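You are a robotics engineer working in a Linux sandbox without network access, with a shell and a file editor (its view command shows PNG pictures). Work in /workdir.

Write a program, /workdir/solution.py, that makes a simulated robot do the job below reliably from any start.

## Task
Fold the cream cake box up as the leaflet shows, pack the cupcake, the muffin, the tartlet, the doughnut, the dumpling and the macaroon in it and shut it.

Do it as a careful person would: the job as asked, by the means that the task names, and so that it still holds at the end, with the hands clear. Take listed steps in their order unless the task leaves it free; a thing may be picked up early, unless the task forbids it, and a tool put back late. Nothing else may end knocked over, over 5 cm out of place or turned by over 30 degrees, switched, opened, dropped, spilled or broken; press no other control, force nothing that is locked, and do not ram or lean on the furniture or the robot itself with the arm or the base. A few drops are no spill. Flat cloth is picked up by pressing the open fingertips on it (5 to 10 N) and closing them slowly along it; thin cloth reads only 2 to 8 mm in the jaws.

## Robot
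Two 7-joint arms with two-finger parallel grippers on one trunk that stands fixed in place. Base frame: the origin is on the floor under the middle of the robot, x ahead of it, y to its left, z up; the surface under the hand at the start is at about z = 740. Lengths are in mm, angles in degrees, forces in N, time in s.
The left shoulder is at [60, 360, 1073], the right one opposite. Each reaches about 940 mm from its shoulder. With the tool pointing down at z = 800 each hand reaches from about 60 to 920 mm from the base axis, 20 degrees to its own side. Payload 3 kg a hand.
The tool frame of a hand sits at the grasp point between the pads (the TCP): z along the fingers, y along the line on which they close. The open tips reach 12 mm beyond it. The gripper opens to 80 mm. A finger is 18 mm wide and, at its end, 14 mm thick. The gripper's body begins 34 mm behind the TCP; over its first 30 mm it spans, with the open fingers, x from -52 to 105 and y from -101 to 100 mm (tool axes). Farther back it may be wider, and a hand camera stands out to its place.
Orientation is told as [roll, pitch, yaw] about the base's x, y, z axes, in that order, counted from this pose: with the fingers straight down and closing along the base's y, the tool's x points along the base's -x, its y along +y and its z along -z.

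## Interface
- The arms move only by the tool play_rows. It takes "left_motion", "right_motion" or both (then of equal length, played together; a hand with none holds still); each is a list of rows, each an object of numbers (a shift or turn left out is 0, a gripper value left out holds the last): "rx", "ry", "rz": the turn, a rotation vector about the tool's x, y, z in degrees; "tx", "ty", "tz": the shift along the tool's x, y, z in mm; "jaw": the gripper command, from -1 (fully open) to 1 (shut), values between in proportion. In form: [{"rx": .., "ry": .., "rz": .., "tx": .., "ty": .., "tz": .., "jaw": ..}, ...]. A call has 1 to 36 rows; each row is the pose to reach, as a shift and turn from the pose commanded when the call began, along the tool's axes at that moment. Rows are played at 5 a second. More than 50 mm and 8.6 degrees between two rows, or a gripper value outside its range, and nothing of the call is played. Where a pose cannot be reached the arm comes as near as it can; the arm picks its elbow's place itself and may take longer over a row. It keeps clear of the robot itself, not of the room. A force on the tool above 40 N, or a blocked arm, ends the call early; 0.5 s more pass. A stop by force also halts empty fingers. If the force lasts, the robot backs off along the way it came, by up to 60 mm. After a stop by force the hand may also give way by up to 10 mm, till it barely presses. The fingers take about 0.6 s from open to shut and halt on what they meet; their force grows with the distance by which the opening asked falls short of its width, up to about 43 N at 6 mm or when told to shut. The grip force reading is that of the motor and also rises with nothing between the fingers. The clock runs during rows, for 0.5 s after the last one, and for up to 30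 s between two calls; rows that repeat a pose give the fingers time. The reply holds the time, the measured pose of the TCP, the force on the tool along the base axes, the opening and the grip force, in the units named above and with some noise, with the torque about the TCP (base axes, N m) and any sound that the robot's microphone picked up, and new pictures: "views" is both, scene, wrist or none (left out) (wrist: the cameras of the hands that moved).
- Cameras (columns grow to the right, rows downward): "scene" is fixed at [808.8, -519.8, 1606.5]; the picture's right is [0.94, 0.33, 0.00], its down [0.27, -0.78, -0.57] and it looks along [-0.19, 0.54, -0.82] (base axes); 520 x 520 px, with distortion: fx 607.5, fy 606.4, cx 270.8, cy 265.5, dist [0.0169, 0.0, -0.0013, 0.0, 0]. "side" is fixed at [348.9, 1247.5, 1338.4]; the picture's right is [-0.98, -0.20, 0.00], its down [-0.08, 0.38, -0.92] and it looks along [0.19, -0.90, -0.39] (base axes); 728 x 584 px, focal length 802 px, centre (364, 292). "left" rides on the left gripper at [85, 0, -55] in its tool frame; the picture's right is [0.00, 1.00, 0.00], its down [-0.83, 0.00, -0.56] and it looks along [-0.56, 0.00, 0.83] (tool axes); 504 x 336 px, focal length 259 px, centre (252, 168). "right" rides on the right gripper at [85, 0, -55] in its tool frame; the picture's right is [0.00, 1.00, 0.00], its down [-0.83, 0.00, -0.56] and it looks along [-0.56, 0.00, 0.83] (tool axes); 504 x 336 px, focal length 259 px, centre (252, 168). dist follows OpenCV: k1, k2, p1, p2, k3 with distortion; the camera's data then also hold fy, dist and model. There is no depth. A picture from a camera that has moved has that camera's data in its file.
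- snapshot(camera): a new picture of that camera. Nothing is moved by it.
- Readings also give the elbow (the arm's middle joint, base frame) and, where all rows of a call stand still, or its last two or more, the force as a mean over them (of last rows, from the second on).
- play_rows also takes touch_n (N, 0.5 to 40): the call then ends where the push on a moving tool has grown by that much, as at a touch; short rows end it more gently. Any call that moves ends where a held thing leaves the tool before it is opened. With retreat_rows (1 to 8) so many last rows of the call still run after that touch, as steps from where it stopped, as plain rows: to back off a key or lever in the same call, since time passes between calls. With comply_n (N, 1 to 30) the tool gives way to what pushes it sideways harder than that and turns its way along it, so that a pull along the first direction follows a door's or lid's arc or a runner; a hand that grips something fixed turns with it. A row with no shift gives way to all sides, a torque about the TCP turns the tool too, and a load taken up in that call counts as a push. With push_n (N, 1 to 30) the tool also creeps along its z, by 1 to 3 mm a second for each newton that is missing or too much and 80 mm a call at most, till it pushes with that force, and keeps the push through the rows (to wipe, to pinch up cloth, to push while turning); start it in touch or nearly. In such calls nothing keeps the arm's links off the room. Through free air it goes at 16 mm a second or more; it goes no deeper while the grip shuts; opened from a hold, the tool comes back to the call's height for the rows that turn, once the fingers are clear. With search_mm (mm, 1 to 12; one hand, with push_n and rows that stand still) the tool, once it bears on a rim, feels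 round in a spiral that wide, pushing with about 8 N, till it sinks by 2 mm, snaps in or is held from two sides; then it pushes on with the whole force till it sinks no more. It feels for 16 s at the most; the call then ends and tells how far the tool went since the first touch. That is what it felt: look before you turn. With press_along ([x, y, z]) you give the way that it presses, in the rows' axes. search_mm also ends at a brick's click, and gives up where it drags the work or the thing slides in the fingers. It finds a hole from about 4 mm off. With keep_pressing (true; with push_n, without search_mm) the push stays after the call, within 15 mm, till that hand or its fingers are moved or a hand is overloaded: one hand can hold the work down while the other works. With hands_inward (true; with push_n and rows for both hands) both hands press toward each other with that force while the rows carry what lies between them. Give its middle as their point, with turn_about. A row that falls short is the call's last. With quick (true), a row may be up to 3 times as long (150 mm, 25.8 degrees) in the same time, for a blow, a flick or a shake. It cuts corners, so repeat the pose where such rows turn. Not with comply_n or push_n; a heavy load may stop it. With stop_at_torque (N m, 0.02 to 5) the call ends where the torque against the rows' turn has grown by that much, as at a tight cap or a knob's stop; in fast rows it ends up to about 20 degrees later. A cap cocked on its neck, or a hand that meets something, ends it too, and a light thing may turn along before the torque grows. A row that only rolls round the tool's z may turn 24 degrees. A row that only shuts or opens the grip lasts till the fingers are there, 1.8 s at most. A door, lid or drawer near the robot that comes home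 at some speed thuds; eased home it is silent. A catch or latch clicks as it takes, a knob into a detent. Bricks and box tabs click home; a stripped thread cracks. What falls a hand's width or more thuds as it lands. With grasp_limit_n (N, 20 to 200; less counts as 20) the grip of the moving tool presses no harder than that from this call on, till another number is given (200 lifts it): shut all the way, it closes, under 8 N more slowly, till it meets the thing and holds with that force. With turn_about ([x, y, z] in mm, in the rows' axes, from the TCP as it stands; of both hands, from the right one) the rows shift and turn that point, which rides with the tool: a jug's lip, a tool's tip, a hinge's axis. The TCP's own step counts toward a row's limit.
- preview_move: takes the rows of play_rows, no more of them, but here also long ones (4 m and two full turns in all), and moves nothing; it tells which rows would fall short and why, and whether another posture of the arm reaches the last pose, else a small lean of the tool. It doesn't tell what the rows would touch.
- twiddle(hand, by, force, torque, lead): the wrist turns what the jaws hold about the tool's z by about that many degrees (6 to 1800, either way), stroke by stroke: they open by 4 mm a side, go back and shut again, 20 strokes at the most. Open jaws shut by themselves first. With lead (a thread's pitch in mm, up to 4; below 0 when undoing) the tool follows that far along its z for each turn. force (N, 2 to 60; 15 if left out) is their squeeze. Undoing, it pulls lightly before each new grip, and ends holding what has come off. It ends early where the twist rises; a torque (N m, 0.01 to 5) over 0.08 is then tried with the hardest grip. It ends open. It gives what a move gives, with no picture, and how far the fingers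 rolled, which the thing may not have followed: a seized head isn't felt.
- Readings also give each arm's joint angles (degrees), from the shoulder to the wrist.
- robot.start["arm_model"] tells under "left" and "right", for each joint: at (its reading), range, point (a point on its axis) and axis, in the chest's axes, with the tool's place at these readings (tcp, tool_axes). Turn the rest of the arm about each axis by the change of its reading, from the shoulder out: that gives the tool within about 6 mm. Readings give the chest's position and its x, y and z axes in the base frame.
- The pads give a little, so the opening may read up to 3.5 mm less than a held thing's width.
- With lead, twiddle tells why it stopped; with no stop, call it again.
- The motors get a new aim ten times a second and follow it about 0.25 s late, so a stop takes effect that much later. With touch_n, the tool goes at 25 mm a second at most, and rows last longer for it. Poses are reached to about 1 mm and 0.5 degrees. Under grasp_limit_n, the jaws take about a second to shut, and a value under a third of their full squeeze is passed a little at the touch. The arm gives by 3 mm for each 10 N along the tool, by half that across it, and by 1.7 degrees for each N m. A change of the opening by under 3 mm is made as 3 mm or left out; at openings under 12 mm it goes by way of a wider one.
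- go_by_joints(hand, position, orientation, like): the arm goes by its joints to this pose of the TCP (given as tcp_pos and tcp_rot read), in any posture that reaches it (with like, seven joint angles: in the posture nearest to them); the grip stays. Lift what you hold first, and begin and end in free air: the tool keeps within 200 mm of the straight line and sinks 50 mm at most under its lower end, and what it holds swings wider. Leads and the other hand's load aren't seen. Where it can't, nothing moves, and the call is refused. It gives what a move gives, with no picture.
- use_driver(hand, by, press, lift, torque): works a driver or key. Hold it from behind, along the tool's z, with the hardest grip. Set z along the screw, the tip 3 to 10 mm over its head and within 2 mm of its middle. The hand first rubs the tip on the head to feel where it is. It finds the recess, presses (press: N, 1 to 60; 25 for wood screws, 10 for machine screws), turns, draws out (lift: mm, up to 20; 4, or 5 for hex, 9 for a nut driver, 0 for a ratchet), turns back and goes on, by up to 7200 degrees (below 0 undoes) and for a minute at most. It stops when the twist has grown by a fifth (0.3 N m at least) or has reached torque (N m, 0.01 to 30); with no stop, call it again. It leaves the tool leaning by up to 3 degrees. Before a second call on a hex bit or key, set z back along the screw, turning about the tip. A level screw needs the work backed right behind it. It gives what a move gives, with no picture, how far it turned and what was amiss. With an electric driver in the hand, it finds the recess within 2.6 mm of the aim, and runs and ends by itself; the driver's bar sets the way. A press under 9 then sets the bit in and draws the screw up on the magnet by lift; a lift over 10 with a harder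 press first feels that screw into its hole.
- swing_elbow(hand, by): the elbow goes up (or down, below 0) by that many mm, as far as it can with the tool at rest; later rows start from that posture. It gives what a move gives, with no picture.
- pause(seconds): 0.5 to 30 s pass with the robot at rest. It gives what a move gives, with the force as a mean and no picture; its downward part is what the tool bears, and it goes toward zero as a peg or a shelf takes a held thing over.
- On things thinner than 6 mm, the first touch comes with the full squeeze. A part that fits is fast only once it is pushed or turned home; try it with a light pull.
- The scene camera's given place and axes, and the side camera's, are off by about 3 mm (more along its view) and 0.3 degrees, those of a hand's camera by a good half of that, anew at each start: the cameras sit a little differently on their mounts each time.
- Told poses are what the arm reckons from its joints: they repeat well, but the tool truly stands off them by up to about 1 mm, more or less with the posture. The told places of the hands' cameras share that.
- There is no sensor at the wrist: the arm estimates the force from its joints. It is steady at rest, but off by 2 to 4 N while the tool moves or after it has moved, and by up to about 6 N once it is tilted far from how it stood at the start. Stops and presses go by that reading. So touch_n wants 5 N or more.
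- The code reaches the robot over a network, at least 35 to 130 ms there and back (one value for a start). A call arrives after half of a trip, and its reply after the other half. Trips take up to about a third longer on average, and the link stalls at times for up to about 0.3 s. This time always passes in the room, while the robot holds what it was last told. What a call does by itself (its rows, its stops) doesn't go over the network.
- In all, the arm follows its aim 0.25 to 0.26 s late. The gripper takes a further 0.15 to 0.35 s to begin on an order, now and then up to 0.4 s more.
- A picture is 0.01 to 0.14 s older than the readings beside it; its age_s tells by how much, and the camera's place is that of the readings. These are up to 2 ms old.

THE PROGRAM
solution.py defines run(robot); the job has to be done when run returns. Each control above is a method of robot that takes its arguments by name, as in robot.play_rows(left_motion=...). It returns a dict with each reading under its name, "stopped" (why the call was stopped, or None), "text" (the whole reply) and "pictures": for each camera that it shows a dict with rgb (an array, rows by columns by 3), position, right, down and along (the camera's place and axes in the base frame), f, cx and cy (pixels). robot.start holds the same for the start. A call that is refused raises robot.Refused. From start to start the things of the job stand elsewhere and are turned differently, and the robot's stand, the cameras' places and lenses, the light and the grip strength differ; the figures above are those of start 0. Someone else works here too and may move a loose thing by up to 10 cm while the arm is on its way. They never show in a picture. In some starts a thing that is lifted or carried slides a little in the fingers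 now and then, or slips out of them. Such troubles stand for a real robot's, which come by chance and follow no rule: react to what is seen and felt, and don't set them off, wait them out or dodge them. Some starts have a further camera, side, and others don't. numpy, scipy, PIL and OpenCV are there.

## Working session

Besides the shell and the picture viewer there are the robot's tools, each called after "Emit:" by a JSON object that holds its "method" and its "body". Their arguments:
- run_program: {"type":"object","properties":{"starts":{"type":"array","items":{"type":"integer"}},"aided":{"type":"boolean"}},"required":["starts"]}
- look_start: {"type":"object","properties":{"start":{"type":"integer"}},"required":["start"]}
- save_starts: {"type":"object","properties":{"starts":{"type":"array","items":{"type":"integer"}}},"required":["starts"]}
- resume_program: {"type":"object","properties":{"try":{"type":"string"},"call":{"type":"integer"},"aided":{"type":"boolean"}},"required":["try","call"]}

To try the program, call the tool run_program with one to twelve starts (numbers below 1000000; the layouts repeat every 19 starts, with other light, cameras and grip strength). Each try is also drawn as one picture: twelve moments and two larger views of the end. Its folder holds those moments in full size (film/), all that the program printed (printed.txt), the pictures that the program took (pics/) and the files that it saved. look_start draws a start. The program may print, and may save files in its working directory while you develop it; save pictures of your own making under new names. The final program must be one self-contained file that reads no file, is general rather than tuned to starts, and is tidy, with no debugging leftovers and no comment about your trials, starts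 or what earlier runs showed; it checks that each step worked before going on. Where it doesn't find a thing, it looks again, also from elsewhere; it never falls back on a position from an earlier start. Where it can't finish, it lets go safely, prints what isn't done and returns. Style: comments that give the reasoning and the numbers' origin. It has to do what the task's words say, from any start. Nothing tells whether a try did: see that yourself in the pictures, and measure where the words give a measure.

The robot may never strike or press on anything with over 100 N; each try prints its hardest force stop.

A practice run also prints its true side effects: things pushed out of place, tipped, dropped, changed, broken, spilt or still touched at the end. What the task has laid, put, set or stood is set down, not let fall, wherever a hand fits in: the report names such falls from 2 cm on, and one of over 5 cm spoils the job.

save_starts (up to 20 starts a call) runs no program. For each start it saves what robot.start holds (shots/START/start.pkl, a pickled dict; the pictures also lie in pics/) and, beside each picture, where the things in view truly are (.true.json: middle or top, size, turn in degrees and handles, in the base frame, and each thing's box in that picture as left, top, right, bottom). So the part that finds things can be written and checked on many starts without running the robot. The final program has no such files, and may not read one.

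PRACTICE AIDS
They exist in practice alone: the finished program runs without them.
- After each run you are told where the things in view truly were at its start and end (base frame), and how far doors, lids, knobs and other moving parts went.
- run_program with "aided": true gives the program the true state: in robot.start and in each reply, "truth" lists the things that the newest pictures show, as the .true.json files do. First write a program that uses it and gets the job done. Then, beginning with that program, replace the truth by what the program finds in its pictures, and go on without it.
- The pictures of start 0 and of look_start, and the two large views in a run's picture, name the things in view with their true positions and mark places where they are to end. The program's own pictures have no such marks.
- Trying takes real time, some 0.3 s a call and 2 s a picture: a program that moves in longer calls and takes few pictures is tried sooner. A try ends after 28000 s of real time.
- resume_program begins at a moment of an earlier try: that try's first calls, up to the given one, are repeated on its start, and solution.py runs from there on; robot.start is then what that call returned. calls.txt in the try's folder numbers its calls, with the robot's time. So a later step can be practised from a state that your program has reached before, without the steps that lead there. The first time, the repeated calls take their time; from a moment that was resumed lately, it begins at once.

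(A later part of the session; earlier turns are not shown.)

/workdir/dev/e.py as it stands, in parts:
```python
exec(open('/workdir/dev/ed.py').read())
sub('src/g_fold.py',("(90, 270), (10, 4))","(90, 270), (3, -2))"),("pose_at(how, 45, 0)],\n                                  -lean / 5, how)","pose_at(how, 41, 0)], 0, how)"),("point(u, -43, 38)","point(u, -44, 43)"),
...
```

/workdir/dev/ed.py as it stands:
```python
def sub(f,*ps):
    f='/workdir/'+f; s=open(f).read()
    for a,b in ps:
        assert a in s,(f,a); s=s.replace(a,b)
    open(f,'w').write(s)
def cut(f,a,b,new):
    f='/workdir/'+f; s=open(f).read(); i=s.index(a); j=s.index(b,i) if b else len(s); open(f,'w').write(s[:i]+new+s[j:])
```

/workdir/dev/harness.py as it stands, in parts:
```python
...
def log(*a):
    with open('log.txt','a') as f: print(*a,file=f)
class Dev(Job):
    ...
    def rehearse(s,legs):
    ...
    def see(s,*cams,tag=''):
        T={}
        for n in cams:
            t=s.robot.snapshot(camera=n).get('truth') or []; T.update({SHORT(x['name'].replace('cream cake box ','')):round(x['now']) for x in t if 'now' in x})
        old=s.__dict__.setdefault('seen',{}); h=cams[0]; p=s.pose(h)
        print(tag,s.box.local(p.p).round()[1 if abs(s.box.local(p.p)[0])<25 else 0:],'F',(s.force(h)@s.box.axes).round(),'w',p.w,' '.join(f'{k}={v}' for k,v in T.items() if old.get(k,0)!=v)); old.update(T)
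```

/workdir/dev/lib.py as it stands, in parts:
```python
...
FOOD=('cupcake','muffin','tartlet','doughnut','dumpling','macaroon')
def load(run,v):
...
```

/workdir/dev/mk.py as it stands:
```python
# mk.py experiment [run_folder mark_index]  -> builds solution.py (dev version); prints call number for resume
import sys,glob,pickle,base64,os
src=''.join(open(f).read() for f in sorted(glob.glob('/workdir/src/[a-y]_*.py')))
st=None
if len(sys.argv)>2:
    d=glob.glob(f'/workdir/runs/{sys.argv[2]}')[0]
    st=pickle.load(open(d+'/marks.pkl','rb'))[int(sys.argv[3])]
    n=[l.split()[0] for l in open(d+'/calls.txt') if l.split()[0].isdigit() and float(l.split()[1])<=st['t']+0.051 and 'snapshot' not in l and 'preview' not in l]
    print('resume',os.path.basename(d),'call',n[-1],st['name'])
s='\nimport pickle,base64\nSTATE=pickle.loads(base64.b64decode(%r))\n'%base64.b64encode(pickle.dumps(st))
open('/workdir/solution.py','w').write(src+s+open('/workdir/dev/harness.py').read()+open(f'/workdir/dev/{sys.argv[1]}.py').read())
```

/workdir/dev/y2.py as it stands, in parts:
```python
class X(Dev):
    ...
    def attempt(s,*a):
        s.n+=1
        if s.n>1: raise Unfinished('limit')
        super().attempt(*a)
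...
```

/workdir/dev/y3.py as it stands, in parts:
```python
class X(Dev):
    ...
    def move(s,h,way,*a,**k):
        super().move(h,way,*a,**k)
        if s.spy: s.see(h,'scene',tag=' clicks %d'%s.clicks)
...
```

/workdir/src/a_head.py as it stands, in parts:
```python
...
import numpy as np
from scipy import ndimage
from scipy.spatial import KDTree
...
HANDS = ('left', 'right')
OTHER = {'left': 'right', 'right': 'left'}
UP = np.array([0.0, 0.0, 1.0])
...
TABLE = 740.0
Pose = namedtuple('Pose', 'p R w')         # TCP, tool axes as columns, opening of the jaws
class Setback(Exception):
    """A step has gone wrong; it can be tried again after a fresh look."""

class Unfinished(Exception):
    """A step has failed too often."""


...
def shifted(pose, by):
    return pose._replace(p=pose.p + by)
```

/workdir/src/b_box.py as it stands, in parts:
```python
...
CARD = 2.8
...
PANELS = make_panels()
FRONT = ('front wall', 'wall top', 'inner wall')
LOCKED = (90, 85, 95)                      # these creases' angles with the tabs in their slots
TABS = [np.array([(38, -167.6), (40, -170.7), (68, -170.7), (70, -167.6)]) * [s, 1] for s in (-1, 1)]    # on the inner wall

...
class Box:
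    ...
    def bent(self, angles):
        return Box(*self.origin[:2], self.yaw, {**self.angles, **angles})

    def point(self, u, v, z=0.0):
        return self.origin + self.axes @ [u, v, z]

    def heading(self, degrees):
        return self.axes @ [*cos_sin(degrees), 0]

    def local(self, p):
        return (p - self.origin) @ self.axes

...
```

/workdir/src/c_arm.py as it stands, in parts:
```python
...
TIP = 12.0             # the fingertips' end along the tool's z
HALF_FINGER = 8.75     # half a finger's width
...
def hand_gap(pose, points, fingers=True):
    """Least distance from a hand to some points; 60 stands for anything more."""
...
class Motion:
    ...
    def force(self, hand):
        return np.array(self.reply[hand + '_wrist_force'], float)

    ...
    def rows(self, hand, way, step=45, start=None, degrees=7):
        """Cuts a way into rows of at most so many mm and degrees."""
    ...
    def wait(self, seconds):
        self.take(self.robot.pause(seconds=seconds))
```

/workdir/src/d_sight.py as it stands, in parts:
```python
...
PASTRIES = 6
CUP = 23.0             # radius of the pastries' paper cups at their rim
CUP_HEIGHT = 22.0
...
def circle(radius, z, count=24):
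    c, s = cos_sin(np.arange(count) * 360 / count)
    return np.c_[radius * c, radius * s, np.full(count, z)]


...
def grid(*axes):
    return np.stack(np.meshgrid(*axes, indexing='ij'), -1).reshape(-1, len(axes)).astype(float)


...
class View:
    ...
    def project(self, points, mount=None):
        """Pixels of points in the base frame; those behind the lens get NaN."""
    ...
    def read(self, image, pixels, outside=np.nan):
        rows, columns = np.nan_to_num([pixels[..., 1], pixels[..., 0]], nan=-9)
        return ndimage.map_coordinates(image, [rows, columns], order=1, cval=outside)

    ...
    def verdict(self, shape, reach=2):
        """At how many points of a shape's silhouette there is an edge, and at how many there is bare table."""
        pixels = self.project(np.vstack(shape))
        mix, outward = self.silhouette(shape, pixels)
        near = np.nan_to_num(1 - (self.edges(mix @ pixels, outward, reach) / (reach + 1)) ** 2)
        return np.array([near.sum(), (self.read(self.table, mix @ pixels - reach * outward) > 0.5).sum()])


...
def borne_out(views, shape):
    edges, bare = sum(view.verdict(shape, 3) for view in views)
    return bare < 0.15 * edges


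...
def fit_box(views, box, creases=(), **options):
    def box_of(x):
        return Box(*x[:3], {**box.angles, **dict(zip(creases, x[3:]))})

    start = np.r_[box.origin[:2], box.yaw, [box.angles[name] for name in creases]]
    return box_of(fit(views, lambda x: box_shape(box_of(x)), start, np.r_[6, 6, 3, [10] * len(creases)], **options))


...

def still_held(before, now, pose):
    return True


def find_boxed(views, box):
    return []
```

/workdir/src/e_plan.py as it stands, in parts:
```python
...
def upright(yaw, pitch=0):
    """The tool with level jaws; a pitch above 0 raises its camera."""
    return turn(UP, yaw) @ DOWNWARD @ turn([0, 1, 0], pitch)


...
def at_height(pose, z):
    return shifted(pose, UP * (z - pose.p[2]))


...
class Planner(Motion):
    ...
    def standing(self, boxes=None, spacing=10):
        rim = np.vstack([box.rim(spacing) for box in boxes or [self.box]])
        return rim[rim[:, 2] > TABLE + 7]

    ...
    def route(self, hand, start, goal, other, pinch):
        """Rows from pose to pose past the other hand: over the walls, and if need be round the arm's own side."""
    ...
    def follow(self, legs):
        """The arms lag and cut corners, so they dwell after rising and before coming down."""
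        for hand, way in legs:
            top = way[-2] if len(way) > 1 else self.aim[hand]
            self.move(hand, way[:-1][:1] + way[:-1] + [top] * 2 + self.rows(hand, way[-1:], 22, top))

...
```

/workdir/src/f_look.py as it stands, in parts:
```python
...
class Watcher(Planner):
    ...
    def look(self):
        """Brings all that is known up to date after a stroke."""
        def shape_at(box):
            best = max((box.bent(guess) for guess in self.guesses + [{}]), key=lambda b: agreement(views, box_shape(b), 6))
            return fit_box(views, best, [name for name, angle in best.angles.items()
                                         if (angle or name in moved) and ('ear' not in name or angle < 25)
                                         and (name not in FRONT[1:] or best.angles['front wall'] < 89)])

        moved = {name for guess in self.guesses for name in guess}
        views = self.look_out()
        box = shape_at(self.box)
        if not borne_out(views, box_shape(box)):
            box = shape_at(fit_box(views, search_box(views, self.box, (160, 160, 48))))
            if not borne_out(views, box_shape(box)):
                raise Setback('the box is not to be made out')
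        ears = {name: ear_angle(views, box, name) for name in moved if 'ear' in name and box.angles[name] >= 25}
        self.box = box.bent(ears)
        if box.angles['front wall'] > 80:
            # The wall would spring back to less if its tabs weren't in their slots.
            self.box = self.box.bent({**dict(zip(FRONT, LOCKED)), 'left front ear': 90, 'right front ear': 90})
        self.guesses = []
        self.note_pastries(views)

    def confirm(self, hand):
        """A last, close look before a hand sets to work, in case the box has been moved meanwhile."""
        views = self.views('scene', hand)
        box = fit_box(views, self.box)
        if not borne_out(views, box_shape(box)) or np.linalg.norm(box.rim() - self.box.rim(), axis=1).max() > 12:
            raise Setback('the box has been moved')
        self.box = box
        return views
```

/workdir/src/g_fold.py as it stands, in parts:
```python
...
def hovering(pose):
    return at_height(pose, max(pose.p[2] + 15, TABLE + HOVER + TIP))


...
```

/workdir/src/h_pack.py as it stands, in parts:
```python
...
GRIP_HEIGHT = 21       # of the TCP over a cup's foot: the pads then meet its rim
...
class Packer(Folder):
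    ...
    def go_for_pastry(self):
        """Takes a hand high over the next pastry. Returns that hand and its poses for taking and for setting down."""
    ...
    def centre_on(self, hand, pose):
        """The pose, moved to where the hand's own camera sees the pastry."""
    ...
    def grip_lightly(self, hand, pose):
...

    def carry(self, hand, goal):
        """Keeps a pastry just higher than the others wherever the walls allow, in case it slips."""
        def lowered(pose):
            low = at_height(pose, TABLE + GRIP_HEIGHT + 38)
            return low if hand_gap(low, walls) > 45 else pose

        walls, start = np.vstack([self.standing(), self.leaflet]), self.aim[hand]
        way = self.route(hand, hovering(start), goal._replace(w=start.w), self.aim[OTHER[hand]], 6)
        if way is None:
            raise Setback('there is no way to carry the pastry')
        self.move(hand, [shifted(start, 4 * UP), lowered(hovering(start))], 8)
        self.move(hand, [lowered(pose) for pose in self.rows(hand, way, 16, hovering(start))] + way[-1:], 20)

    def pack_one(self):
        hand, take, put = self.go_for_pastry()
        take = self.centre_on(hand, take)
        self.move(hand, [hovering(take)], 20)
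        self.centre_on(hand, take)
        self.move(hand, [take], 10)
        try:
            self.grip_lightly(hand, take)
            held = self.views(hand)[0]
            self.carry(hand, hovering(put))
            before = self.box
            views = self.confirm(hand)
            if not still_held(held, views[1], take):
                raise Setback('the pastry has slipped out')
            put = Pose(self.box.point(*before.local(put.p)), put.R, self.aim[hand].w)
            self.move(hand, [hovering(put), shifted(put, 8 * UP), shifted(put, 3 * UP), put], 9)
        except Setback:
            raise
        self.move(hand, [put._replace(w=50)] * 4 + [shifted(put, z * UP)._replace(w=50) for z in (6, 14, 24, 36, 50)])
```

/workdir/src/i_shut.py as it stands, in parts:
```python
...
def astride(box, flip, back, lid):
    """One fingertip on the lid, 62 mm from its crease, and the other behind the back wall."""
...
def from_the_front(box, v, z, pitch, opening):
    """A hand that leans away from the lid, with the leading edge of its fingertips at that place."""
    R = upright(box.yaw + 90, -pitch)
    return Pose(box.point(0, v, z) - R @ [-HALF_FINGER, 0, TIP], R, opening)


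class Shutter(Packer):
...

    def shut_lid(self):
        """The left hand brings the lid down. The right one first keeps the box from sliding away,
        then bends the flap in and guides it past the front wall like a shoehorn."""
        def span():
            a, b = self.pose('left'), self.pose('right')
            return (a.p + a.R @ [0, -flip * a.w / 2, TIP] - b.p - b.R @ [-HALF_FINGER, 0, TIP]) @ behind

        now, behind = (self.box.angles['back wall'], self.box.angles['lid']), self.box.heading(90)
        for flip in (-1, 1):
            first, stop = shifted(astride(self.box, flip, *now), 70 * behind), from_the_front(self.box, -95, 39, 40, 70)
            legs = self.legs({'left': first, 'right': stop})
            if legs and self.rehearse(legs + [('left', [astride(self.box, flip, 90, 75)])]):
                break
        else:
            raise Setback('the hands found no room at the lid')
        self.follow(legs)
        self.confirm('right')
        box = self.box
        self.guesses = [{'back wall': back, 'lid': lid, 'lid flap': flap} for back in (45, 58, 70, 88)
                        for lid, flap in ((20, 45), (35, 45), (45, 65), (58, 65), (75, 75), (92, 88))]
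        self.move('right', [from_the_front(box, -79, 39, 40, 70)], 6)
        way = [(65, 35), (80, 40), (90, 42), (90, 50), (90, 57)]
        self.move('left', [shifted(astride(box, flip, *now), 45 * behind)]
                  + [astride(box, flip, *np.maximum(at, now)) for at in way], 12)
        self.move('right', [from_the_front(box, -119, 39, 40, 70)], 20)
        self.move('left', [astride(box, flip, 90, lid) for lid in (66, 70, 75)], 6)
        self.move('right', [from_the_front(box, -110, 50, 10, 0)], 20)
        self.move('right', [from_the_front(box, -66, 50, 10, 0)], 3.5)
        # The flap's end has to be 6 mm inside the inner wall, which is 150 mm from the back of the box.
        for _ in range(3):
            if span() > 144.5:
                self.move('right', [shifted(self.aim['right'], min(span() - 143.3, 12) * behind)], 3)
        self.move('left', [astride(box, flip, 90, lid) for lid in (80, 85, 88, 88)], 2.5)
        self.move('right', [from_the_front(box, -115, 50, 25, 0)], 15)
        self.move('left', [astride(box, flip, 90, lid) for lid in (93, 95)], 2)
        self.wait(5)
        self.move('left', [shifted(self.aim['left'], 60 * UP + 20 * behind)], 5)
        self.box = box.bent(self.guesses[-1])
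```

View /workdir/dev/a.png

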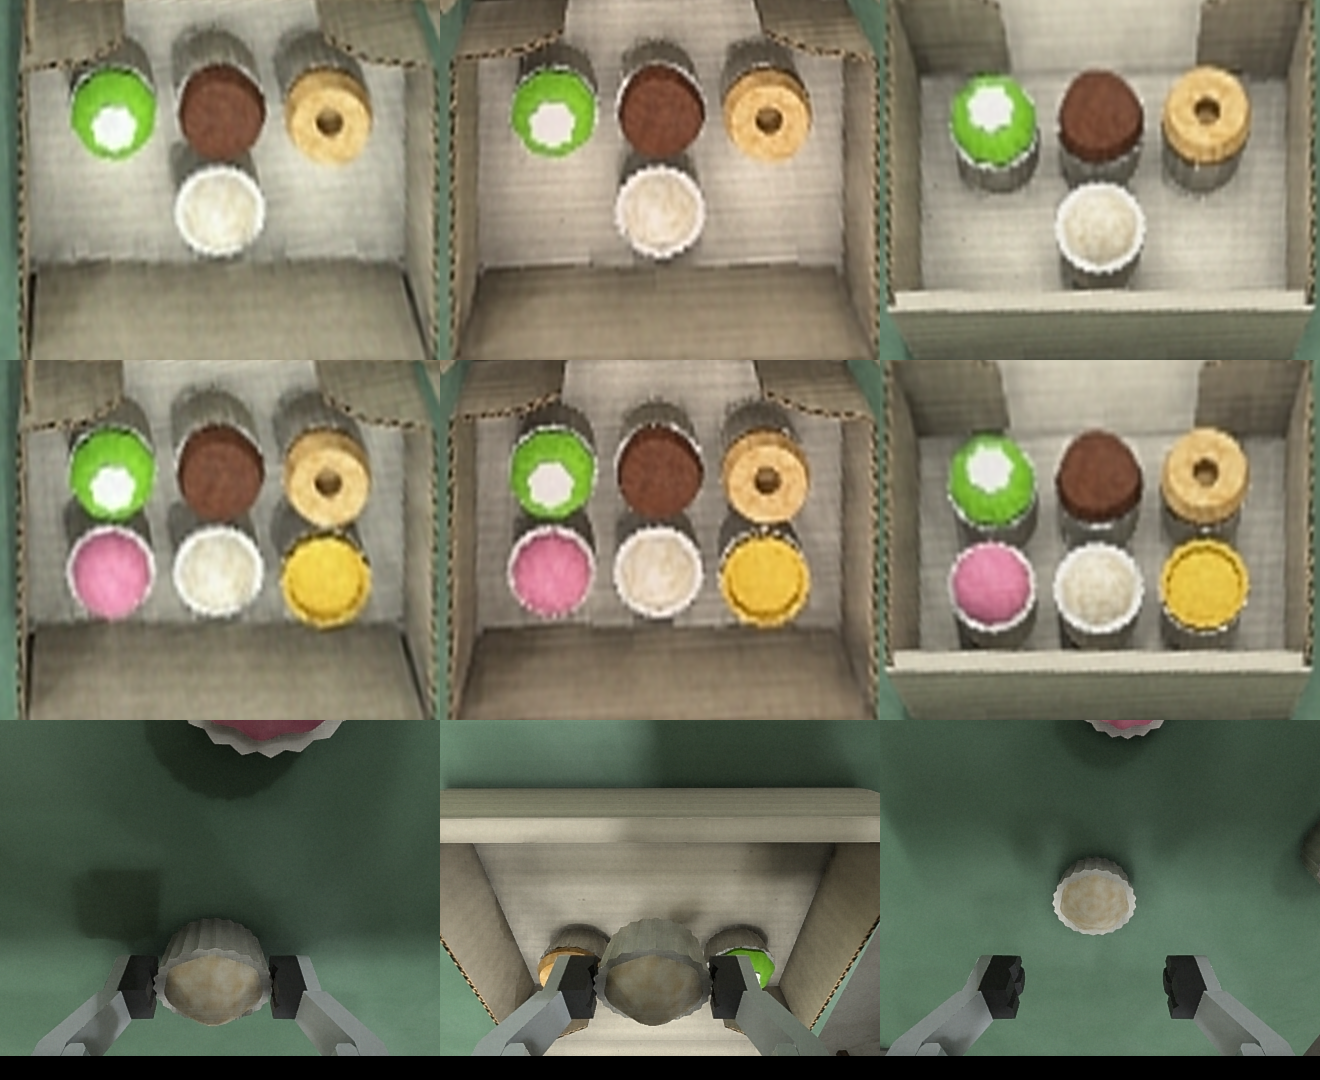

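```bash
cd /workdir && python3 - <<'E'
exec(open('/workdir/dev/ed.py').read())
cut('src/d_sight.py','def still_held(',None,'''def find_boxed(views, box):
    """The pastries in the box: on a plan of it, the colour steps nearly all round a cup's rim."""
    plan = grid(np.arange(-100, 101), np.arange(-76, 77), [CARD + CUP_HEIGHT]).reshape(201, 153, 3) @ box.axes.T + box.origin
    rays, scores = circle(1, 0)[:, :2], []
    for view in views:
        colour = np.log([view.read(channel, view.project(plan), 1) for channel in np.moveaxis(view.rgb, 2, 0)])
        slope = np.stack(np.gradient(colour, axis=(1, 2)), -1)
        steps = [np.linalg.norm(slope @ [c, s], axis=0) - np.linalg.norm(slope @ [-s, c], axis=0) for c, s in rays]
        rim = [np.max([ndimage.shift(step, -r * ray, order=0) for r in (19.5, 21, 22.5)], 0) for step, ray in zip(steps, rays)]
        scores.append(np.clip(np.array(rim) / 0.06, 0, 1).mean(0))
    score, found = ndimage.gaussian_filter(np.mean(scores, 0), 1), []
    while score.max() > RIM_SHARE:
        found.append(plan[np.unravel_index(np.argmax(score), score.shape)][:2])
        DBG.append(score.max())
        score[np.linalg.norm(plan[..., :2] - found[-1], axis=2) < 1.7 * CUP] = 0
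    return found[:PASTRIES]


def likeness(before, now):
    """How well the place between the pads, which the hand's camera sees 85 mm off, matches in two pictures."""
    def detail(view, margin):
        light = np.log(view.rgb[195 - margin:315 + margin, 208 - margin:296 + margin])
        return np.tanh(10 * np.linalg.norm(np.gradient(light, axis=(0, 1)), axis=(0, 3)))

    return cv2.matchTemplate(detail(now, 16), detail(before, 0), cv2.TM_CCOEFF_NORMED).max()
''')
E
python3 - <<'E'
exec(open('/workdir/dev/lib.py').read())
np.set_printoptions(precision=2)
RIM_SHARE=0.3
for run,v in [('099_start4',12),('099_start4',2)]+[('100_start4',v) for v in (5,10,15,20,25,30,35,37)]:
    s,V,T=load(run,v); DBG=[]; t=time.time()
    F=find_boxed(V[1:],s.box); t=time.time()-t
    print(v,np.array(DBG),[round(min(np.linalg.norm(p-T[f]['centre'][:2]) for f in FOOD if f in T),1) for p in F],round(t,2))
H=[3,8,13,18,23,28,33]
W={v:load('100_start4',v)[1][-1] for v in range(1,36)}
for h in H:
    print(h,round(likeness(W[h],W[h+1]),2),np.array([likeness(W[h],W[v]) for v in W if v not in H and v-1 not in H]))
E
```

```text
12 [0.38 0.37 0.36 0.35] [np.float64(291.6), np.float64(234.3), np.float64(224.9), np.float64(273.5)] 0.08
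2 [0.38 0.38 0.38 0.36] [np.float64(306.1), np.float64(229.7), np.float64(291.9), np.float64(225.7)] 0.08
5 [1.   0.37 0.36 0.35 0.33 0.32] [np.float64(1.2), np.float64(80.4), np.float64(79.2), np.float64(83.8), np.float64(69.7), np.float64(41.2)] 0.08
10 [1.   0.37 0.36 0.35 0.33] [np.float64(0.7), np.float64(72.7), np.float64(99.0), np.float64(92.5), np.float64(73.5)] 0.08
15 [1.   0.86 0.38 0.37 0.36 0.35 0.31] [np.float64(0.6), np.float64(1.9), np.float64(57.5), np.float64(71.6), np.float64(98.8), np.float64(45.0)] 0.08
20 [1.   0.99 0.88 0.42 0.42 0.33 0.33 0.31 0.31 0.31] [np.float64(0.4), np.float64(0.7), np.float64(1.4), np.float64(58.1), np.float64(57.5), np.float64(41.3)] 0.09
25 [0.99 0.98 0.92 0.86 0.39 0.38 0.36 0.34 0.33 0.31 0.31] [np.float64(0.2), np.float64(0.9), np.float64(2.4), np.float64(1.3), np.float64(58.5), np.float64(57.1)] 0.08
30 [0.99 0.98 0.98 0.94 0.94 0.39 0.36 0.35 0.35 0.34 0.33 0.32] [np.float64(1.6), np.float64(0.6), np.float64(0.4), np.float64(1.3), np.float64(2.6), np.float64(57.8)] 0.08
35 [0.99 0.98 0.97 0.97 0.93 0.93 0.37 0.36 0.36 0.35 0.35 0.35 0.34 0.31] [np.float64(1.5), np.float64(1.2), np.float64(0.9), np.float64(1.3), np.float64(0.7), np.float64(2.7)] 0.08
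37 [0.63 0.62 0.62 0.61 0.6  0.6  0.46 0.37 0.37 0.37 0.35 0.32 0.32 0.3 ] [np.float64(0.9), np.float64(1.8), np.float64(3.0), np.float64(1.7), np.float64(1.3), np.float64(2.6)] 0.08
3 0.38 [ 0.1   0.17  0.23  0.28  0.17  0.23 -0.05  0.18  0.26  0.12  0.13  0.23  0.03  0.14  0.23  0.09  0.17  0.22  0.07  0.12  0.22]
8 0.55 [0.08 0.09 0.1  0.16 0.1  0.1  0.08 0.05 0.08 0.1  0.06 0.07 0.14 0.07 0.08 0.15 0.09 0.09 0.1  0.08 0.08]
13 0.68 [0.02 0.11 0.13 0.18 0.08 0.15 0.09 0.17 0.15 0.13 0.11 0.13 0.08 0.08 0.14 0.1  0.18 0.13 0.12 0.07 0.13]
18 0.53 [0.17 0.03 0.18 0.13 0.11 0.2  0.14 0.11 0.19 0.16 0.27 0.19 0.08 0.09 0.18 0.13 0.17 0.19 0.13 0.08 0.19]
23 0.58 [-0.14  0.21  0.28  0.19  0.19  0.3  -0.05  0.33  0.36  0.17  0.23  0.38 -0.04  0.23  0.38  0.08  0.21  0.37  0.03  0.23  0.37]
28 0.55 [0.05 0.22 0.12 0.15 0.27 0.16 0.12 0.11 0.12 0.12 0.09 0.12 0.18 0.08 0.14 0.11 0.11 0.14 0.1  0.09 0.13]
33 0.44 [-0.04  0.2   0.23  0.17  0.18  0.26  0.    0.26  0.29  0.17  0.18  0.3  -0.03  0.18  0.3   0.14  0.24  0.3   0.07  0.18  0.3 ]
```

```bash
cd /workdir && python3 - <<'E'
exec(open('/workdir/dev/ed.py').read())
cut('src/d_sight.py','def likeness(',None,'''def likeness(before, now):
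    """How well the edges between the pads run alike in two pictures of a hand's camera, whatever the light."""
    def edges(view, margin):
        light = np.log(cv2.GaussianBlur(view.rgb, (0, 0), 1)[195 - margin:315 + margin, 208 - margin:296 + margin])
        down, right = np.gradient(light, axis=(0, 1))
        run = ((right + 1j * down) ** 2).sum(2)         # squared, a step up and a step down are the same
        run /= abs(run) + 0.002
        return np.dstack([run.real, run.imag]).astype(np.float32)

    return cv2.matchTemplate(edges(now, 16), edges(before, 0), cv2.TM_CCOEFF_NORMED).max()
''')
sub('src/d_sight.py',("ndimage.gaussian_filter(np.mean(scores, 0), 1), []","ndimage.gaussian_filter(np.mean(scores, 0) + np.max(scores, 0), 1) / 2, []"))
E
python3 - <<'E'
exec(open('/workdir/dev/lib.py').read())
np.set_printoptions(precision=2)
RIM_SHARE=0.42
for run,v in [('099_start4',12),('099_start4',2)]+[('100_start4',v) for v in (5,15,20,25,30,35,37)]:
    s,V,T=load(run,v); DBG=[]; t=time.time()
    F=find_boxed(V[1:],s.box); t=time.time()-t
    print(v,np.array(DBG))
H=[3,8,13,18,23,28,33]
W={v:load('100_start4',v)[1][-1] for v in range(1,36)}
for h in H:
    print(h,round(likeness(W[h],W[h+1]),2),np.array([likeness(W[h],W[v]) for v in W if v not in H and v-1 not in H]))
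E
```

```text
12 [0.46 0.43]
2 [0.43 0.42]
5 [1.]
15 [1.   0.88 0.43]
20 [1.   0.99 0.9  0.45 0.43]
25 [1.   0.99 0.94 0.88]
30 [1.   0.99 0.98 0.96 0.96 0.43]
35 [1.   0.99 0.98 0.98 0.95 0.95]
37 [0.81 0.81 0.8  0.8  0.8  0.78 0.49]
3 0.43 [ 0.07  0.03  0.17  0.21  0.08  0.16 -0.01  0.1   0.18  0.19  0.17  0.18  0.09  0.1   0.17  0.14  0.09  0.17  0.16  0.11  0.18]
8 0.52 [ 0.06  0.12  0.15  0.16  0.09  0.14 -0.03  0.08  0.15  0.16  0.07  0.16  0.19  0.05  0.15  0.12  0.05  0.14  0.13  0.05  0.15]
13 0.66 [-0.    0.05  0.15  0.14  0.04  0.13  0.03  0.09  0.14  0.18  0.1   0.15  0.13  0.05  0.15  0.11  0.04  0.15  0.14  0.06  0.16]
18 0.5 [0.11 0.03 0.13 0.16 0.09 0.13 0.06 0.11 0.12 0.17 0.12 0.12 0.07 0.09 0.12 0.14 0.05 0.13 0.13 0.09 0.13]
23 0.5 [ 0.01  0.06  0.16  0.15  0.09  0.16 -0.02  0.06  0.14  0.14  0.1   0.15  0.04  0.1   0.14  0.11  0.05  0.16  0.12  0.12  0.15]
28 0.52 [ 0.09  0.16  0.14  0.11  0.15  0.15 -0.04  0.03  0.15  0.18  0.04  0.15  0.12  0.03  0.15  0.11  0.01  0.15  0.13  0.05  0.16]
33 0.43 [ 0.04  0.11  0.19  0.15  0.13  0.18 -0.06  0.12  0.17  0.18  0.09  0.16  0.1   0.09  0.17  0.08  0.05  0.17  0.16  0.08  0.17]
```

```bash
cd /workdir && python3 - <<'E'
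exec(open('/workdir/dev/ed.py').read())
cut('src/d_sight.py','def likeness(',None,'''def empty_handed(view, pose):
    """Whether a hand's camera sees bare table between the pads."""
    return view.read(view.table, view.project(pose.p + circle(10, 0)), 0).mean() > 0.6
''')
sub('src/d_sight.py',("        DBG.append(score.max())\n",""),("    while score.max() > RIM_SHARE:\n","    while score.max() > 0.65:              # folds and shadows make up less than half a circle\n"),
 ("view.verdict(shape, 3) for view in views)\n    return bare < 0.15 * edges","view.verdict(shape, 4) for view in views)\n    return bare <= 0.15 * edges"))
sub('src/f_look.py',('''            return fit_box(views, best, [name for name, angle in best.angles.items()
                                         if (angle or name in moved) and ('ear' not in name or angle < 25)
                                         and (name not in FRONT[1:] or best.angles['front wall'] < 89)])

        moved = {name for guess in self.guesses for name in guess}
''','''            return fit_box(views, best, [name for name, angle in best.angles.items()
                                         if name in moved and ('ear' not in name or angle < 25)])

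        moved = {name for guess in self.guesses for name in guess}
        moved |= {PANELS[name].parent for name in moved if 'ear' in name}
'''),
('''        if box.angles['front wall'] > 80:
            # The wall would spring back to less if its tabs weren't in their slots.
            self.box = self.box.bent({**dict(zip(FRONT, LOCKED)), 'left front ear': 90, 'right front ear': 90})
''','''        if box.angles['front wall'] > 80:
            # The wall would spring back to less if its tabs weren't in their slots.
            self.box = self.box.bent(TRAY)
'''),
('''    def confirm(self, hand):''','''    def confirm(self, *hands):'''),("views = self.views('scene', hand)\n        box = fit_box","views = self.views('scene', *hands)\n        box = fit_box"))
sub('src/b_box.py',("TABS = [","TRAY = {**dict(zip(FRONT, LOCKED)), 'left side': 89, 'right side': 89, 'left front ear': 90, 'right front ear': 90}\nTABS = ["))
cut('src/h_pack.py','    def carry(self',None,'''    def carry(self, hand, goal):
        """Keeps a pastry just higher than the others wherever the walls allow, in case it slips."""
        def lowered(pose):
            low = at_height(pose, TABLE + GRIP_HEIGHT + 38)
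            return low if hand_gap(low, walls) > 45 else pose

        walls, start = np.vstack([self.standing(), self.leaflet]), self.aim[hand]
        way = self.route(hand, hovering(start), hovering(goal)._replace(w=start.w), self.aim[OTHER[hand]], 6)
        if way is None:
            raise Setback('there is no way to carry the pastry')
        self.move(hand, [shifted(start, 4 * UP), lowered(hovering(start))], 8)
        if empty_handed(*self.views(hand), self.pose(hand)):
            raise Dropped('the pastry is not in the fingers')
        self.move(hand, [lowered(pose) for pose in self.rows(hand, way, 16, hovering(start))] + way[-1:], 20)

    def set_down(self, hand, pose):
        pose = pose._replace(w=self.aim[hand].w)
        self.move(hand, [hovering(pose), shifted(pose, 8 * UP), shifted(pose, 3 * UP), pose], 9)
        self.move(hand, [shifted(pose, z * UP)._replace(w=50) for z in (0, 0, 0, 0, 6, 14, 24, 36, 50)])

    def pack_one(self):
        hand, take, put = self.go_for_pastry()
        take = self.centre_on(hand, take)
        self.move(hand, [hovering(take)], 20)
        take = self.centre_on(hand, take)
        self.move(hand, [hovering(take), take], 10)
        self.grip_lightly(hand, take)
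        try:
            self.carry(hand, put)
            slot = self.box.local(put.p)
            views = self.confirm(hand, OTHER[hand])
            put = put._replace(p=self.box.point(*slot))
            if any(np.linalg.norm(p - put.p[:2]) < 1.8 * CUP for p in find_boxed(views[1:2], self.box)):
                raise Setback('the place in the box is taken')
        except Dropped:
            raise
        except Setback:
            # The jaws open for a fresh look, so the pastry first goes back to where it stood.
            self.move(hand, [hovering(self.aim[hand])], 10)
            self.set_down(hand, take)
            raise
        self.set_down(hand, put)
''')
sub('src/a_head.py',("class Unfinished",'''class Dropped(Setback):
    """The hand does not hold what it should."""


class Unfinished'''))
cut('src/i_shut.py','    def shut_lid(self',None,'''    def shut_lid(self):
        """The left hand brings the lid down. The right one first keeps the box from sliding away."""
        now, behind = (self.box.angles['back wall'], self.box.angles['lid']), self.box.heading(90)
        for flip in (-1, 1):
            first, stop = shifted(astride(self.box, flip, *now), 70 * behind), from_the_front(self.box, -95, 39, 40, 70)
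            legs = self.legs({'left': first, 'right': stop})
            if legs and self.rehearse(legs + [('left', [astride(self.box, flip, 90, 75)])]):
                break
        else:
            raise Setback('the hands found no room at the lid')
        self.follow(legs)
        self.confirm('right')
        box = self.box
        self.guesses = [{'back wall': back, 'lid': lid, 'lid flap': flap} for back in (45, 58, 70, 88)
                        for lid, flap in ((20, 45), (35, 45), (45, 65), (58, 65), (75, 75), (92, 88))]
        self.box = box.bent(self.guesses[-1])
        try:
            self.move('right', [from_the_front(box, -79, 39, 40, 70)], 6)
            self.move('left', [shifted(astride(box, flip, *now), 45 * behind)]
                      + [astride(box, flip, *np.maximum(at, now)) for at in ((65, 35), (80, 40), (90, 42), (90, 50), (90, 57))], 12)
            self.move('right', [from_the_front(box, -119, 39, 40, 70)], 20)
            self.move('left', [astride(box, flip, 90, lid) for lid in (66, 70, 75)], 6)
            self.tuck_flap(box, flip)
        finally:
            self.move('right', [shifted(self.aim['right'], -45 * behind)], 15)
            self.move('left', [shifted(self.aim['left'], 60 * UP + k * behind) for k in (20, 80)], 8)

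    def tuck_flap(self, box, flip):
        """The right hand bends the flap in and guides it past the front wall like a shoehorn."""
        def span():
            a, b = self.pose('left'), self.pose('right')
            return (a.p + a.R @ [0, -flip * a.w / 2, TIP] - b.p - b.R @ [-HALF_FINGER, 0, TIP]) @ box.heading(90)

        self.move('right', [from_the_front(box, -110, 50, 10, 0)], 20)
        self.move('right', [from_the_front(box, -66, 50, 10, 0)], 3.5)
        # The flap's end has to be 6 mm inside the inner wall, which is 150 mm from the back of the box.
        for _ in range(3):
            if span() > 144.5:
                self.move('right', [shifted(self.aim['right'], min(span() - 143.3, 12) * box.heading(90))], 3)
        # Card that slides under loaded fingertips jerks unless it goes very slowly.
        self.move('left', [astride(box, flip, 90, lid) for lid in (80, 84, 87)], 1)
        self.move('right', [from_the_front(box, -90, 50, 18, 0)], 8)
        self.move('left', [astride(box, flip, 90, 94)], 1.2)
        self.wait(5)
''')
E
python3 - <<'E'
exec(open('/workdir/dev/lib.py').read())
s,V,T=load('101_start4',1)
for flip in (-1,1): print(flip,np.abs(astride(s.box,flip,43,25).R-s.aim['left'].R).max())
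flip=min((-1,1),key=lambda f:np.abs(astride(s.box,f,43,25).R-s.aim['left'].R).max())
s.aim={'left':astride(s.box,flip,90,78),'right':from_the_front(s.box,-66,50,10,0)}
middle = s.box.point(0, 30, 300)
G={'left': Pose(middle + [0, 200, 0], upright(-90), 80),'right': Pose(middle + [0, -230, 0], upright(90), 80)}
old=roomy
def roomy(g,w):
    r=old(g,w)
    if not r: print('  fail',w,np.array(g)[:8])
    return r
for h in HANDS: print(h,s.route(h,s.aim[h],G[h],s.aim[OTHER[h]],20) is not None)
for v in (4,9,14,19,24,29,34):
    s,V,T=load('100_start4',v); h=V[-1].name
    print(v,[s.box.local(np.r_[p,0])[:2].round() for p in find_boxed(V[-1:],s.box)],empty_handed(V[-1],s.pose(h)),[empty_handed(load('100_start4',k)[1][-1],load('100_start4',k)[0].pose(h)) for k in (v-1,v-2)])
E
```

```text
-1 2.220446049250313e-16
1 1.997031320664148
left True
right True
4 [array([-61., -32.])] False [np.False_, np.True_]
9 [array([ -5., -16.])] False [np.False_, np.False_]
14 [array([ 0., 33.])] False [np.False_, np.True_]
19 [array([-1., 33.]), array([-59., -42.]), array([-63.,  48.]), array([-20., -36.])] False [np.False_, np.False_]
24 [array([52., 27.]), array([-54.,  28.])] False [np.False_, np.True_]
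29 [array([ 19., -33.]), array([-57.,  35.]), array([61., 13.]), array([-8., 46.]), array([3., 7.]), array([-78., -42.])] False [np.False_, np.False_]
34 [array([ -2., -22.]), array([-1., 32.]), array([-48.,  12.]), array([ 41., -17.]), array([-61., -45.])] False [np.False_, np.True_]
```

```bash
cd /workdir && python3 - <<'E'
exec(open('/workdir/dev/ed.py').read())
cut('src/d_sight.py','def find_boxed(','def empty_handed','''def find_boxed(views, box):
    """The pastries in the box: on a plan of it, the edges of colour run round in a circle at a cup's rim."""
    plan = grid(np.arange(-110, 111), np.arange(-90, 91), [CARD + CUP_HEIGHT]).reshape(221, 181, 3) @ box.axes.T + box.origin
    spokes = grid(np.arange(-24, 25), np.arange(-24, 25)).reshape(49, 49, 2) @ [1, 1j]
    ring, scores = (abs(abs(spokes) - 21) < 2) * np.exp(-2j * np.angle(spokes)), []
    for view in views:
        colour = np.log([view.read(channel, view.project(plan)) for channel in np.moveaxis(view.rgb, 2, 0)])
        along_u, along_v = np.nan_to_num(np.gradient(ndimage.gaussian_filter(colour, (0, 1, 1)), axis=(1, 2)))
        run = ((along_u + 1j * along_v) ** 2).sum(0)       # squared, a step up and a step down count alike
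        scores.append(signal.fftconvolve(run / (abs(run) + 0.001), ring / abs(ring).sum(), 'same').real)
    score, found = (np.mean(scores, 0) + np.max(scores, 0)) / 2, []
    while score.max() > THR:              # creases and shadows make up less than a third of a circle
        found.append(plan[np.unravel_index(np.argmax(score), score.shape)][:2])
        DBG.append(score.max())
        score[np.linalg.norm(plan[..., :2] - found[-1], axis=2) < 1.7 * CUP] = 0
    return found[:PASTRIES]


''')
sub('src/a_head.py',("from scipy import ndimage","from scipy import ndimage, signal"))
E
python3 - <<'E'
exec(open('/workdir/dev/lib.py').read())
np.set_printoptions(precision=2)
THR=0.2
for run,v in [('099_start4',12),('099_start4',2)]+[('100_start4',v) for v in (5,15,20,25,30,35,37,4,9,14,19,24,29,34)]:
    s,V,T=load(run,v); DBG=[]
    F=find_boxed(V[1:],s.box)
    print(v,np.array(DBG),np.array([min(np.linalg.norm(p-T[f]['centre'][:2]) for f in FOOD if f in T) for p in F]).round())
E
```

```text
12 [0.24 0.23 0.22 0.22] [343. 325. 251. 291.]
2 [0.28 0.24] [312. 326.]
5 [0.91 0.23 0.23 0.21 0.21 0.2 ] [ 3. 92. 41. 97. 77. 68.]
15 [0.88 0.67 0.29 0.22 0.22 0.22] [ 2.  2. 44. 56. 41. 87.]
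20 [0.89 0.85 0.69 0.28 0.24 0.23 0.22 0.2 ] [ 2.  1.  2. 44. 56. 43.]
25 [0.84 0.83 0.69 0.62 0.28 0.27 0.24 0.21 0.21] [ 1.  1.  2.  1. 44. 44.]
30 [0.88 0.84 0.83 0.74 0.66 0.28 0.26 0.22 0.21] [ 1.  0.  1.  0.  1. 44.]
35 [0.89 0.81 0.81 0.75 0.74 0.67 0.31 0.25 0.21] [2. 1. 2. 1. 1. 2.]
37 [0.7  0.65 0.62 0.6  0.6  0.58 0.28 0.24 0.21] [1. 1. 1. 3. 1. 2.]
4 [0.34 0.32 0.29 0.29 0.25 0.25 0.23] [50. 33. 80. 83. 55. 73.]
9 [0.35 0.31 0.31 0.3  0.29 0.27 0.26 0.24 0.24 0.24 0.21] [ 41.  93. 101.  48.  45.  40.]
14 [0.88 0.37 0.35 0.31 0.28 0.25 0.21 0.21] [ 1. 47. 49. 45. 71. 95.]
19 [0.87 0.42 0.35 0.32 0.28 0.27 0.27 0.25 0.23] [ 0. 52. 66. 48. 46. 92.]
24 [0.44 0.42 0.34 0.3  0.26 0.25 0.25 0.24 0.23 0.23 0.21] [ 5.  2.  7. 16. 74. 56.]
29 [0.57 0.47 0.36 0.35 0.35 0.33 0.32 0.28 0.27 0.26 0.24 0.24 0.23 0.22] [ 2. 23. 23. 41. 80. 41.]
34 [0.83 0.76 0.38 0.36 0.35 0.33 0.32 0.31 0.23 0.2 ] [ 2.  2. 35. 45.  2. 22.]
```

```bash
cd /workdir && python3 - <<'E'
exec(open('/workdir/dev/ed.py').read())
sub('src/d_sight.py',("        DBG.append(score.max())\n",""),("def find_boxed(views, box):","def find_boxed(views, box, share=0.45):"),("score.max() > THR:              #","score.max() > share:             #"))
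sub('src/h_pack.py',("find_boxed(views[1:2], self.box))","find_boxed(views[1:2], self.box, 0.55))"))
E
cat > dev/y5.py <<'E'
class X(Dev):
    spy=False
    def tuck_flap(s,*a):
        s.spy=True
        try: super().tuck_flap(*a)
        finally: s.spy=False
    def move(s,h,way,*a,**k):
        try: super().move(h,way,*a,**k)
        finally:
            if s.spy: s.see('right','left','scene',tag=' L %s'%(s.force('left')@s.box.axes).round())
def run(robot):
    d=X(robot)
    try: d.attempt(d.shut_lid)
    except Unfinished as e: print(e); d.views('scene')
E
python3 dev/mk.py y5 100_start4 7
```

```text
resume 100_start4 call 768 raise_lid 
```

Emit:
{"method": "resume_program", "body": {"try": "100_start4", "call": 768, "aided": true}}

```text
start 4: the program ran to its end; ended at 1274 s after 44 calls; force stops 0; side effects: order cake was dropped, not set down; muffin was let fall 8 cm into its place; picture: runs/102_start4/film.png
truly, at the start (base frame, mm): cream cake box middle [584.0, 150.0, 741.0], turned 0.0 degrees; cupcake middle [466.0, -120.0, 754.0], turned 124.0 degrees; cream cake box inside top [584.0, 152.0, 743.0], turned 0.0 degrees; muffin middle [565.0, -83.0, 755.0], turned 15.0 degrees; tartlet middle [477.0, -211.0, 752.0], turned -88.0 degrees; doughnut middle [648.0, -83.0, 754.0], turned 21.0 degrees; dumpling middle [593.0, -291.0, 755.0], turned -113.0 degrees; macaroon middle [612.0, -189.0, 755.0], turned -29.0 degrees; cream cake box left side middle [463.0, 151.0, 741.0], turned to 0.0 degrees (shut 90.0, open 0.0); cream cake box back wall middle [584.0, 249.0, 741.0], turned to -0.0 degrees (shut 90.0, open 0.0); cream cake box left back ear middle [464.0, 249.0, 741.0], turned to 0.0 degrees (shut 90.0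, open 0.0); cream cake box front wall middle [583.0, 52.0, 741.0], turned to -0.0 degrees (shut 90.0, open 0.0); cream cake box left front ear middle [463.0, 51.0, 741.0], turned to -0.0 degrees (shut 90.0, open 0.0); cream cake box wall top middle [583.0, 27.0, 741.0], turned to -0.0 degrees (shut 90.0, open 0.0); cream cake box right side middle [704.0, 150.0, 741.0], turned to 0.0 degrees (shut 90.0, open 0.0); cream cake box inner wall middle [583.0, 3.0, 741.0], turned to 0.0 degrees (shut 90.0, open 0.0)
truly, at the end (base frame, mm): cream cake box middle [549.0, 158.0, 741.0], turned -4.0 degrees; cupcake middle [497.0, 194.0, 757.0], turned 123.0 degrees; cream cake box inside top [549.0, 160.0, 743.0], turned -4.0 degrees; dumpling middle [493.0, 142.0, 758.0], turned -114.0 degrees; macaroon middle [547.0, 138.0, 758.0], turned -29.0 degrees; cream cake box wall top middle [545.0, 85.0, 785.0], turned to 83.2 degrees (shut 90.0, open 0.0); cream cake box front wall middle [545.0, 82.0, 763.0], turned to 89.3 degrees (shut 90.0, open 0.0); cream cake box inner wall middle [545.0, 89.0, 764.0], turned to 95.8 degrees (shut 90.0, open 0.0); cream cake box lid flap middle [545.0, 93.0, 762.0], turned to 85.4 degrees (shut 90.0, open 0.0); cream cake box back wall middle [554.0, 236.0, 763.0], turned to 87.8 degrees (shut 90.0, open 0.0); cream cake box left back ear middle [479.0, 236.0, 763.0], turned to 89.4 degrees (shut 90.0, open 0.0); cream cake box lid middle [550.0, 165.0, 782.0], turned to 94.3 degrees (shut 90.0, open 0.0); cream cake box right side middle [648.0, 152.0, 763.0], turned to 89.5 degrees (shut 90.0, open 0.0); cream cake box left lid wing middle [455.0, 169.0, 765.0], turned to 89.5 degrees (shut 90.0, open 0.0); cream cake box left side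 middle [450.0, 165.0, 763.0], turned to 89.5 degrees (shut 90.0, open 0.0)
truly, parts that move: cream cake box left side turns from 90 (shut) to 0 (open) degrees: 0 at the start, 0 to 89.5 on the way, 89.5 at the end; cream cake box back wall turns from 90 (shut) to 0 (open) degrees: -0 at the start, -0 to 90.6 on the way, 87.8 at the end; cream cake box left back ear turns from 90 (shut) to 0 (open) degrees: 0 at the start, 0 to 90.1 on the way, 89.4 at the end; cream cake box front wall turns from 90 (shut) to 0 (open) degrees: -0 at the start, -0 to 89.9 on the way, 89.3 at the end; cream cake box left front ear turns from 90 (shut) to 0 (open) degrees: -0 at the start, -0 to 89.5 on the way, 89.5 at the end; cream cake box wall top turns from 90 (shut) to 0 (open) degrees: -0 at the start, -0 to 83.2 on the way, 83.2 at the end; cream cake box right side turns from 90 (shut) to 0 (open) degrees: 0 at the start, 0 to 89.5 on the way, 89.5 at the end; cream cake box inner wall turns from 90 (shut) to 0 (open) degrees: 0 at the start, 0 to 96 on the way, 95.8 at the end
 L [-1. -1.  1.] [-121.   61.] F [ 1. -2. -2.] w 0.0 BW=90 LF=49 WT=83 lid=72 FW=89 IW=96 LBE=90 RBE=90 LFE=90 LLW=90
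 L [-3.  3. 10.] [-80.  59.] F [-0. -8. -2.] w 0.0 LF=94 lid=67
 L [-3.  3. 12.] [-74.  59.] F [-3. -9.  2.] w 0.0 LF=104 FW=90 BW=91 RLW=90
 L [-6.  6. 13.] [-75.  59.] F [  1. -10.  -1.] w 0.0 LF=109 FW=89 BW=88 lid=82 LBE=89 LS=89 RS=89
 L [-1.  1.  2.] [-102.   59.] F [ 0. -1. -0.] w 0.0 LF=91 lid=87
 L [-2.  0.  5.] [-103.   59.] F [ 0. -0. -0.] w 0.0 LF=87 lid=93 LBE=90
0 shut_lid  t1274 v2: BW=89 lid=93 LF=88 food 0+0 POSE ERR [0.7 1.9 0.6] tilt 0 ANG ERR {'LBE': (78, 89.4)} FOOD ERR [('cupcake', 999), ('dumpling', 999), ('macaroon', 999)]
```

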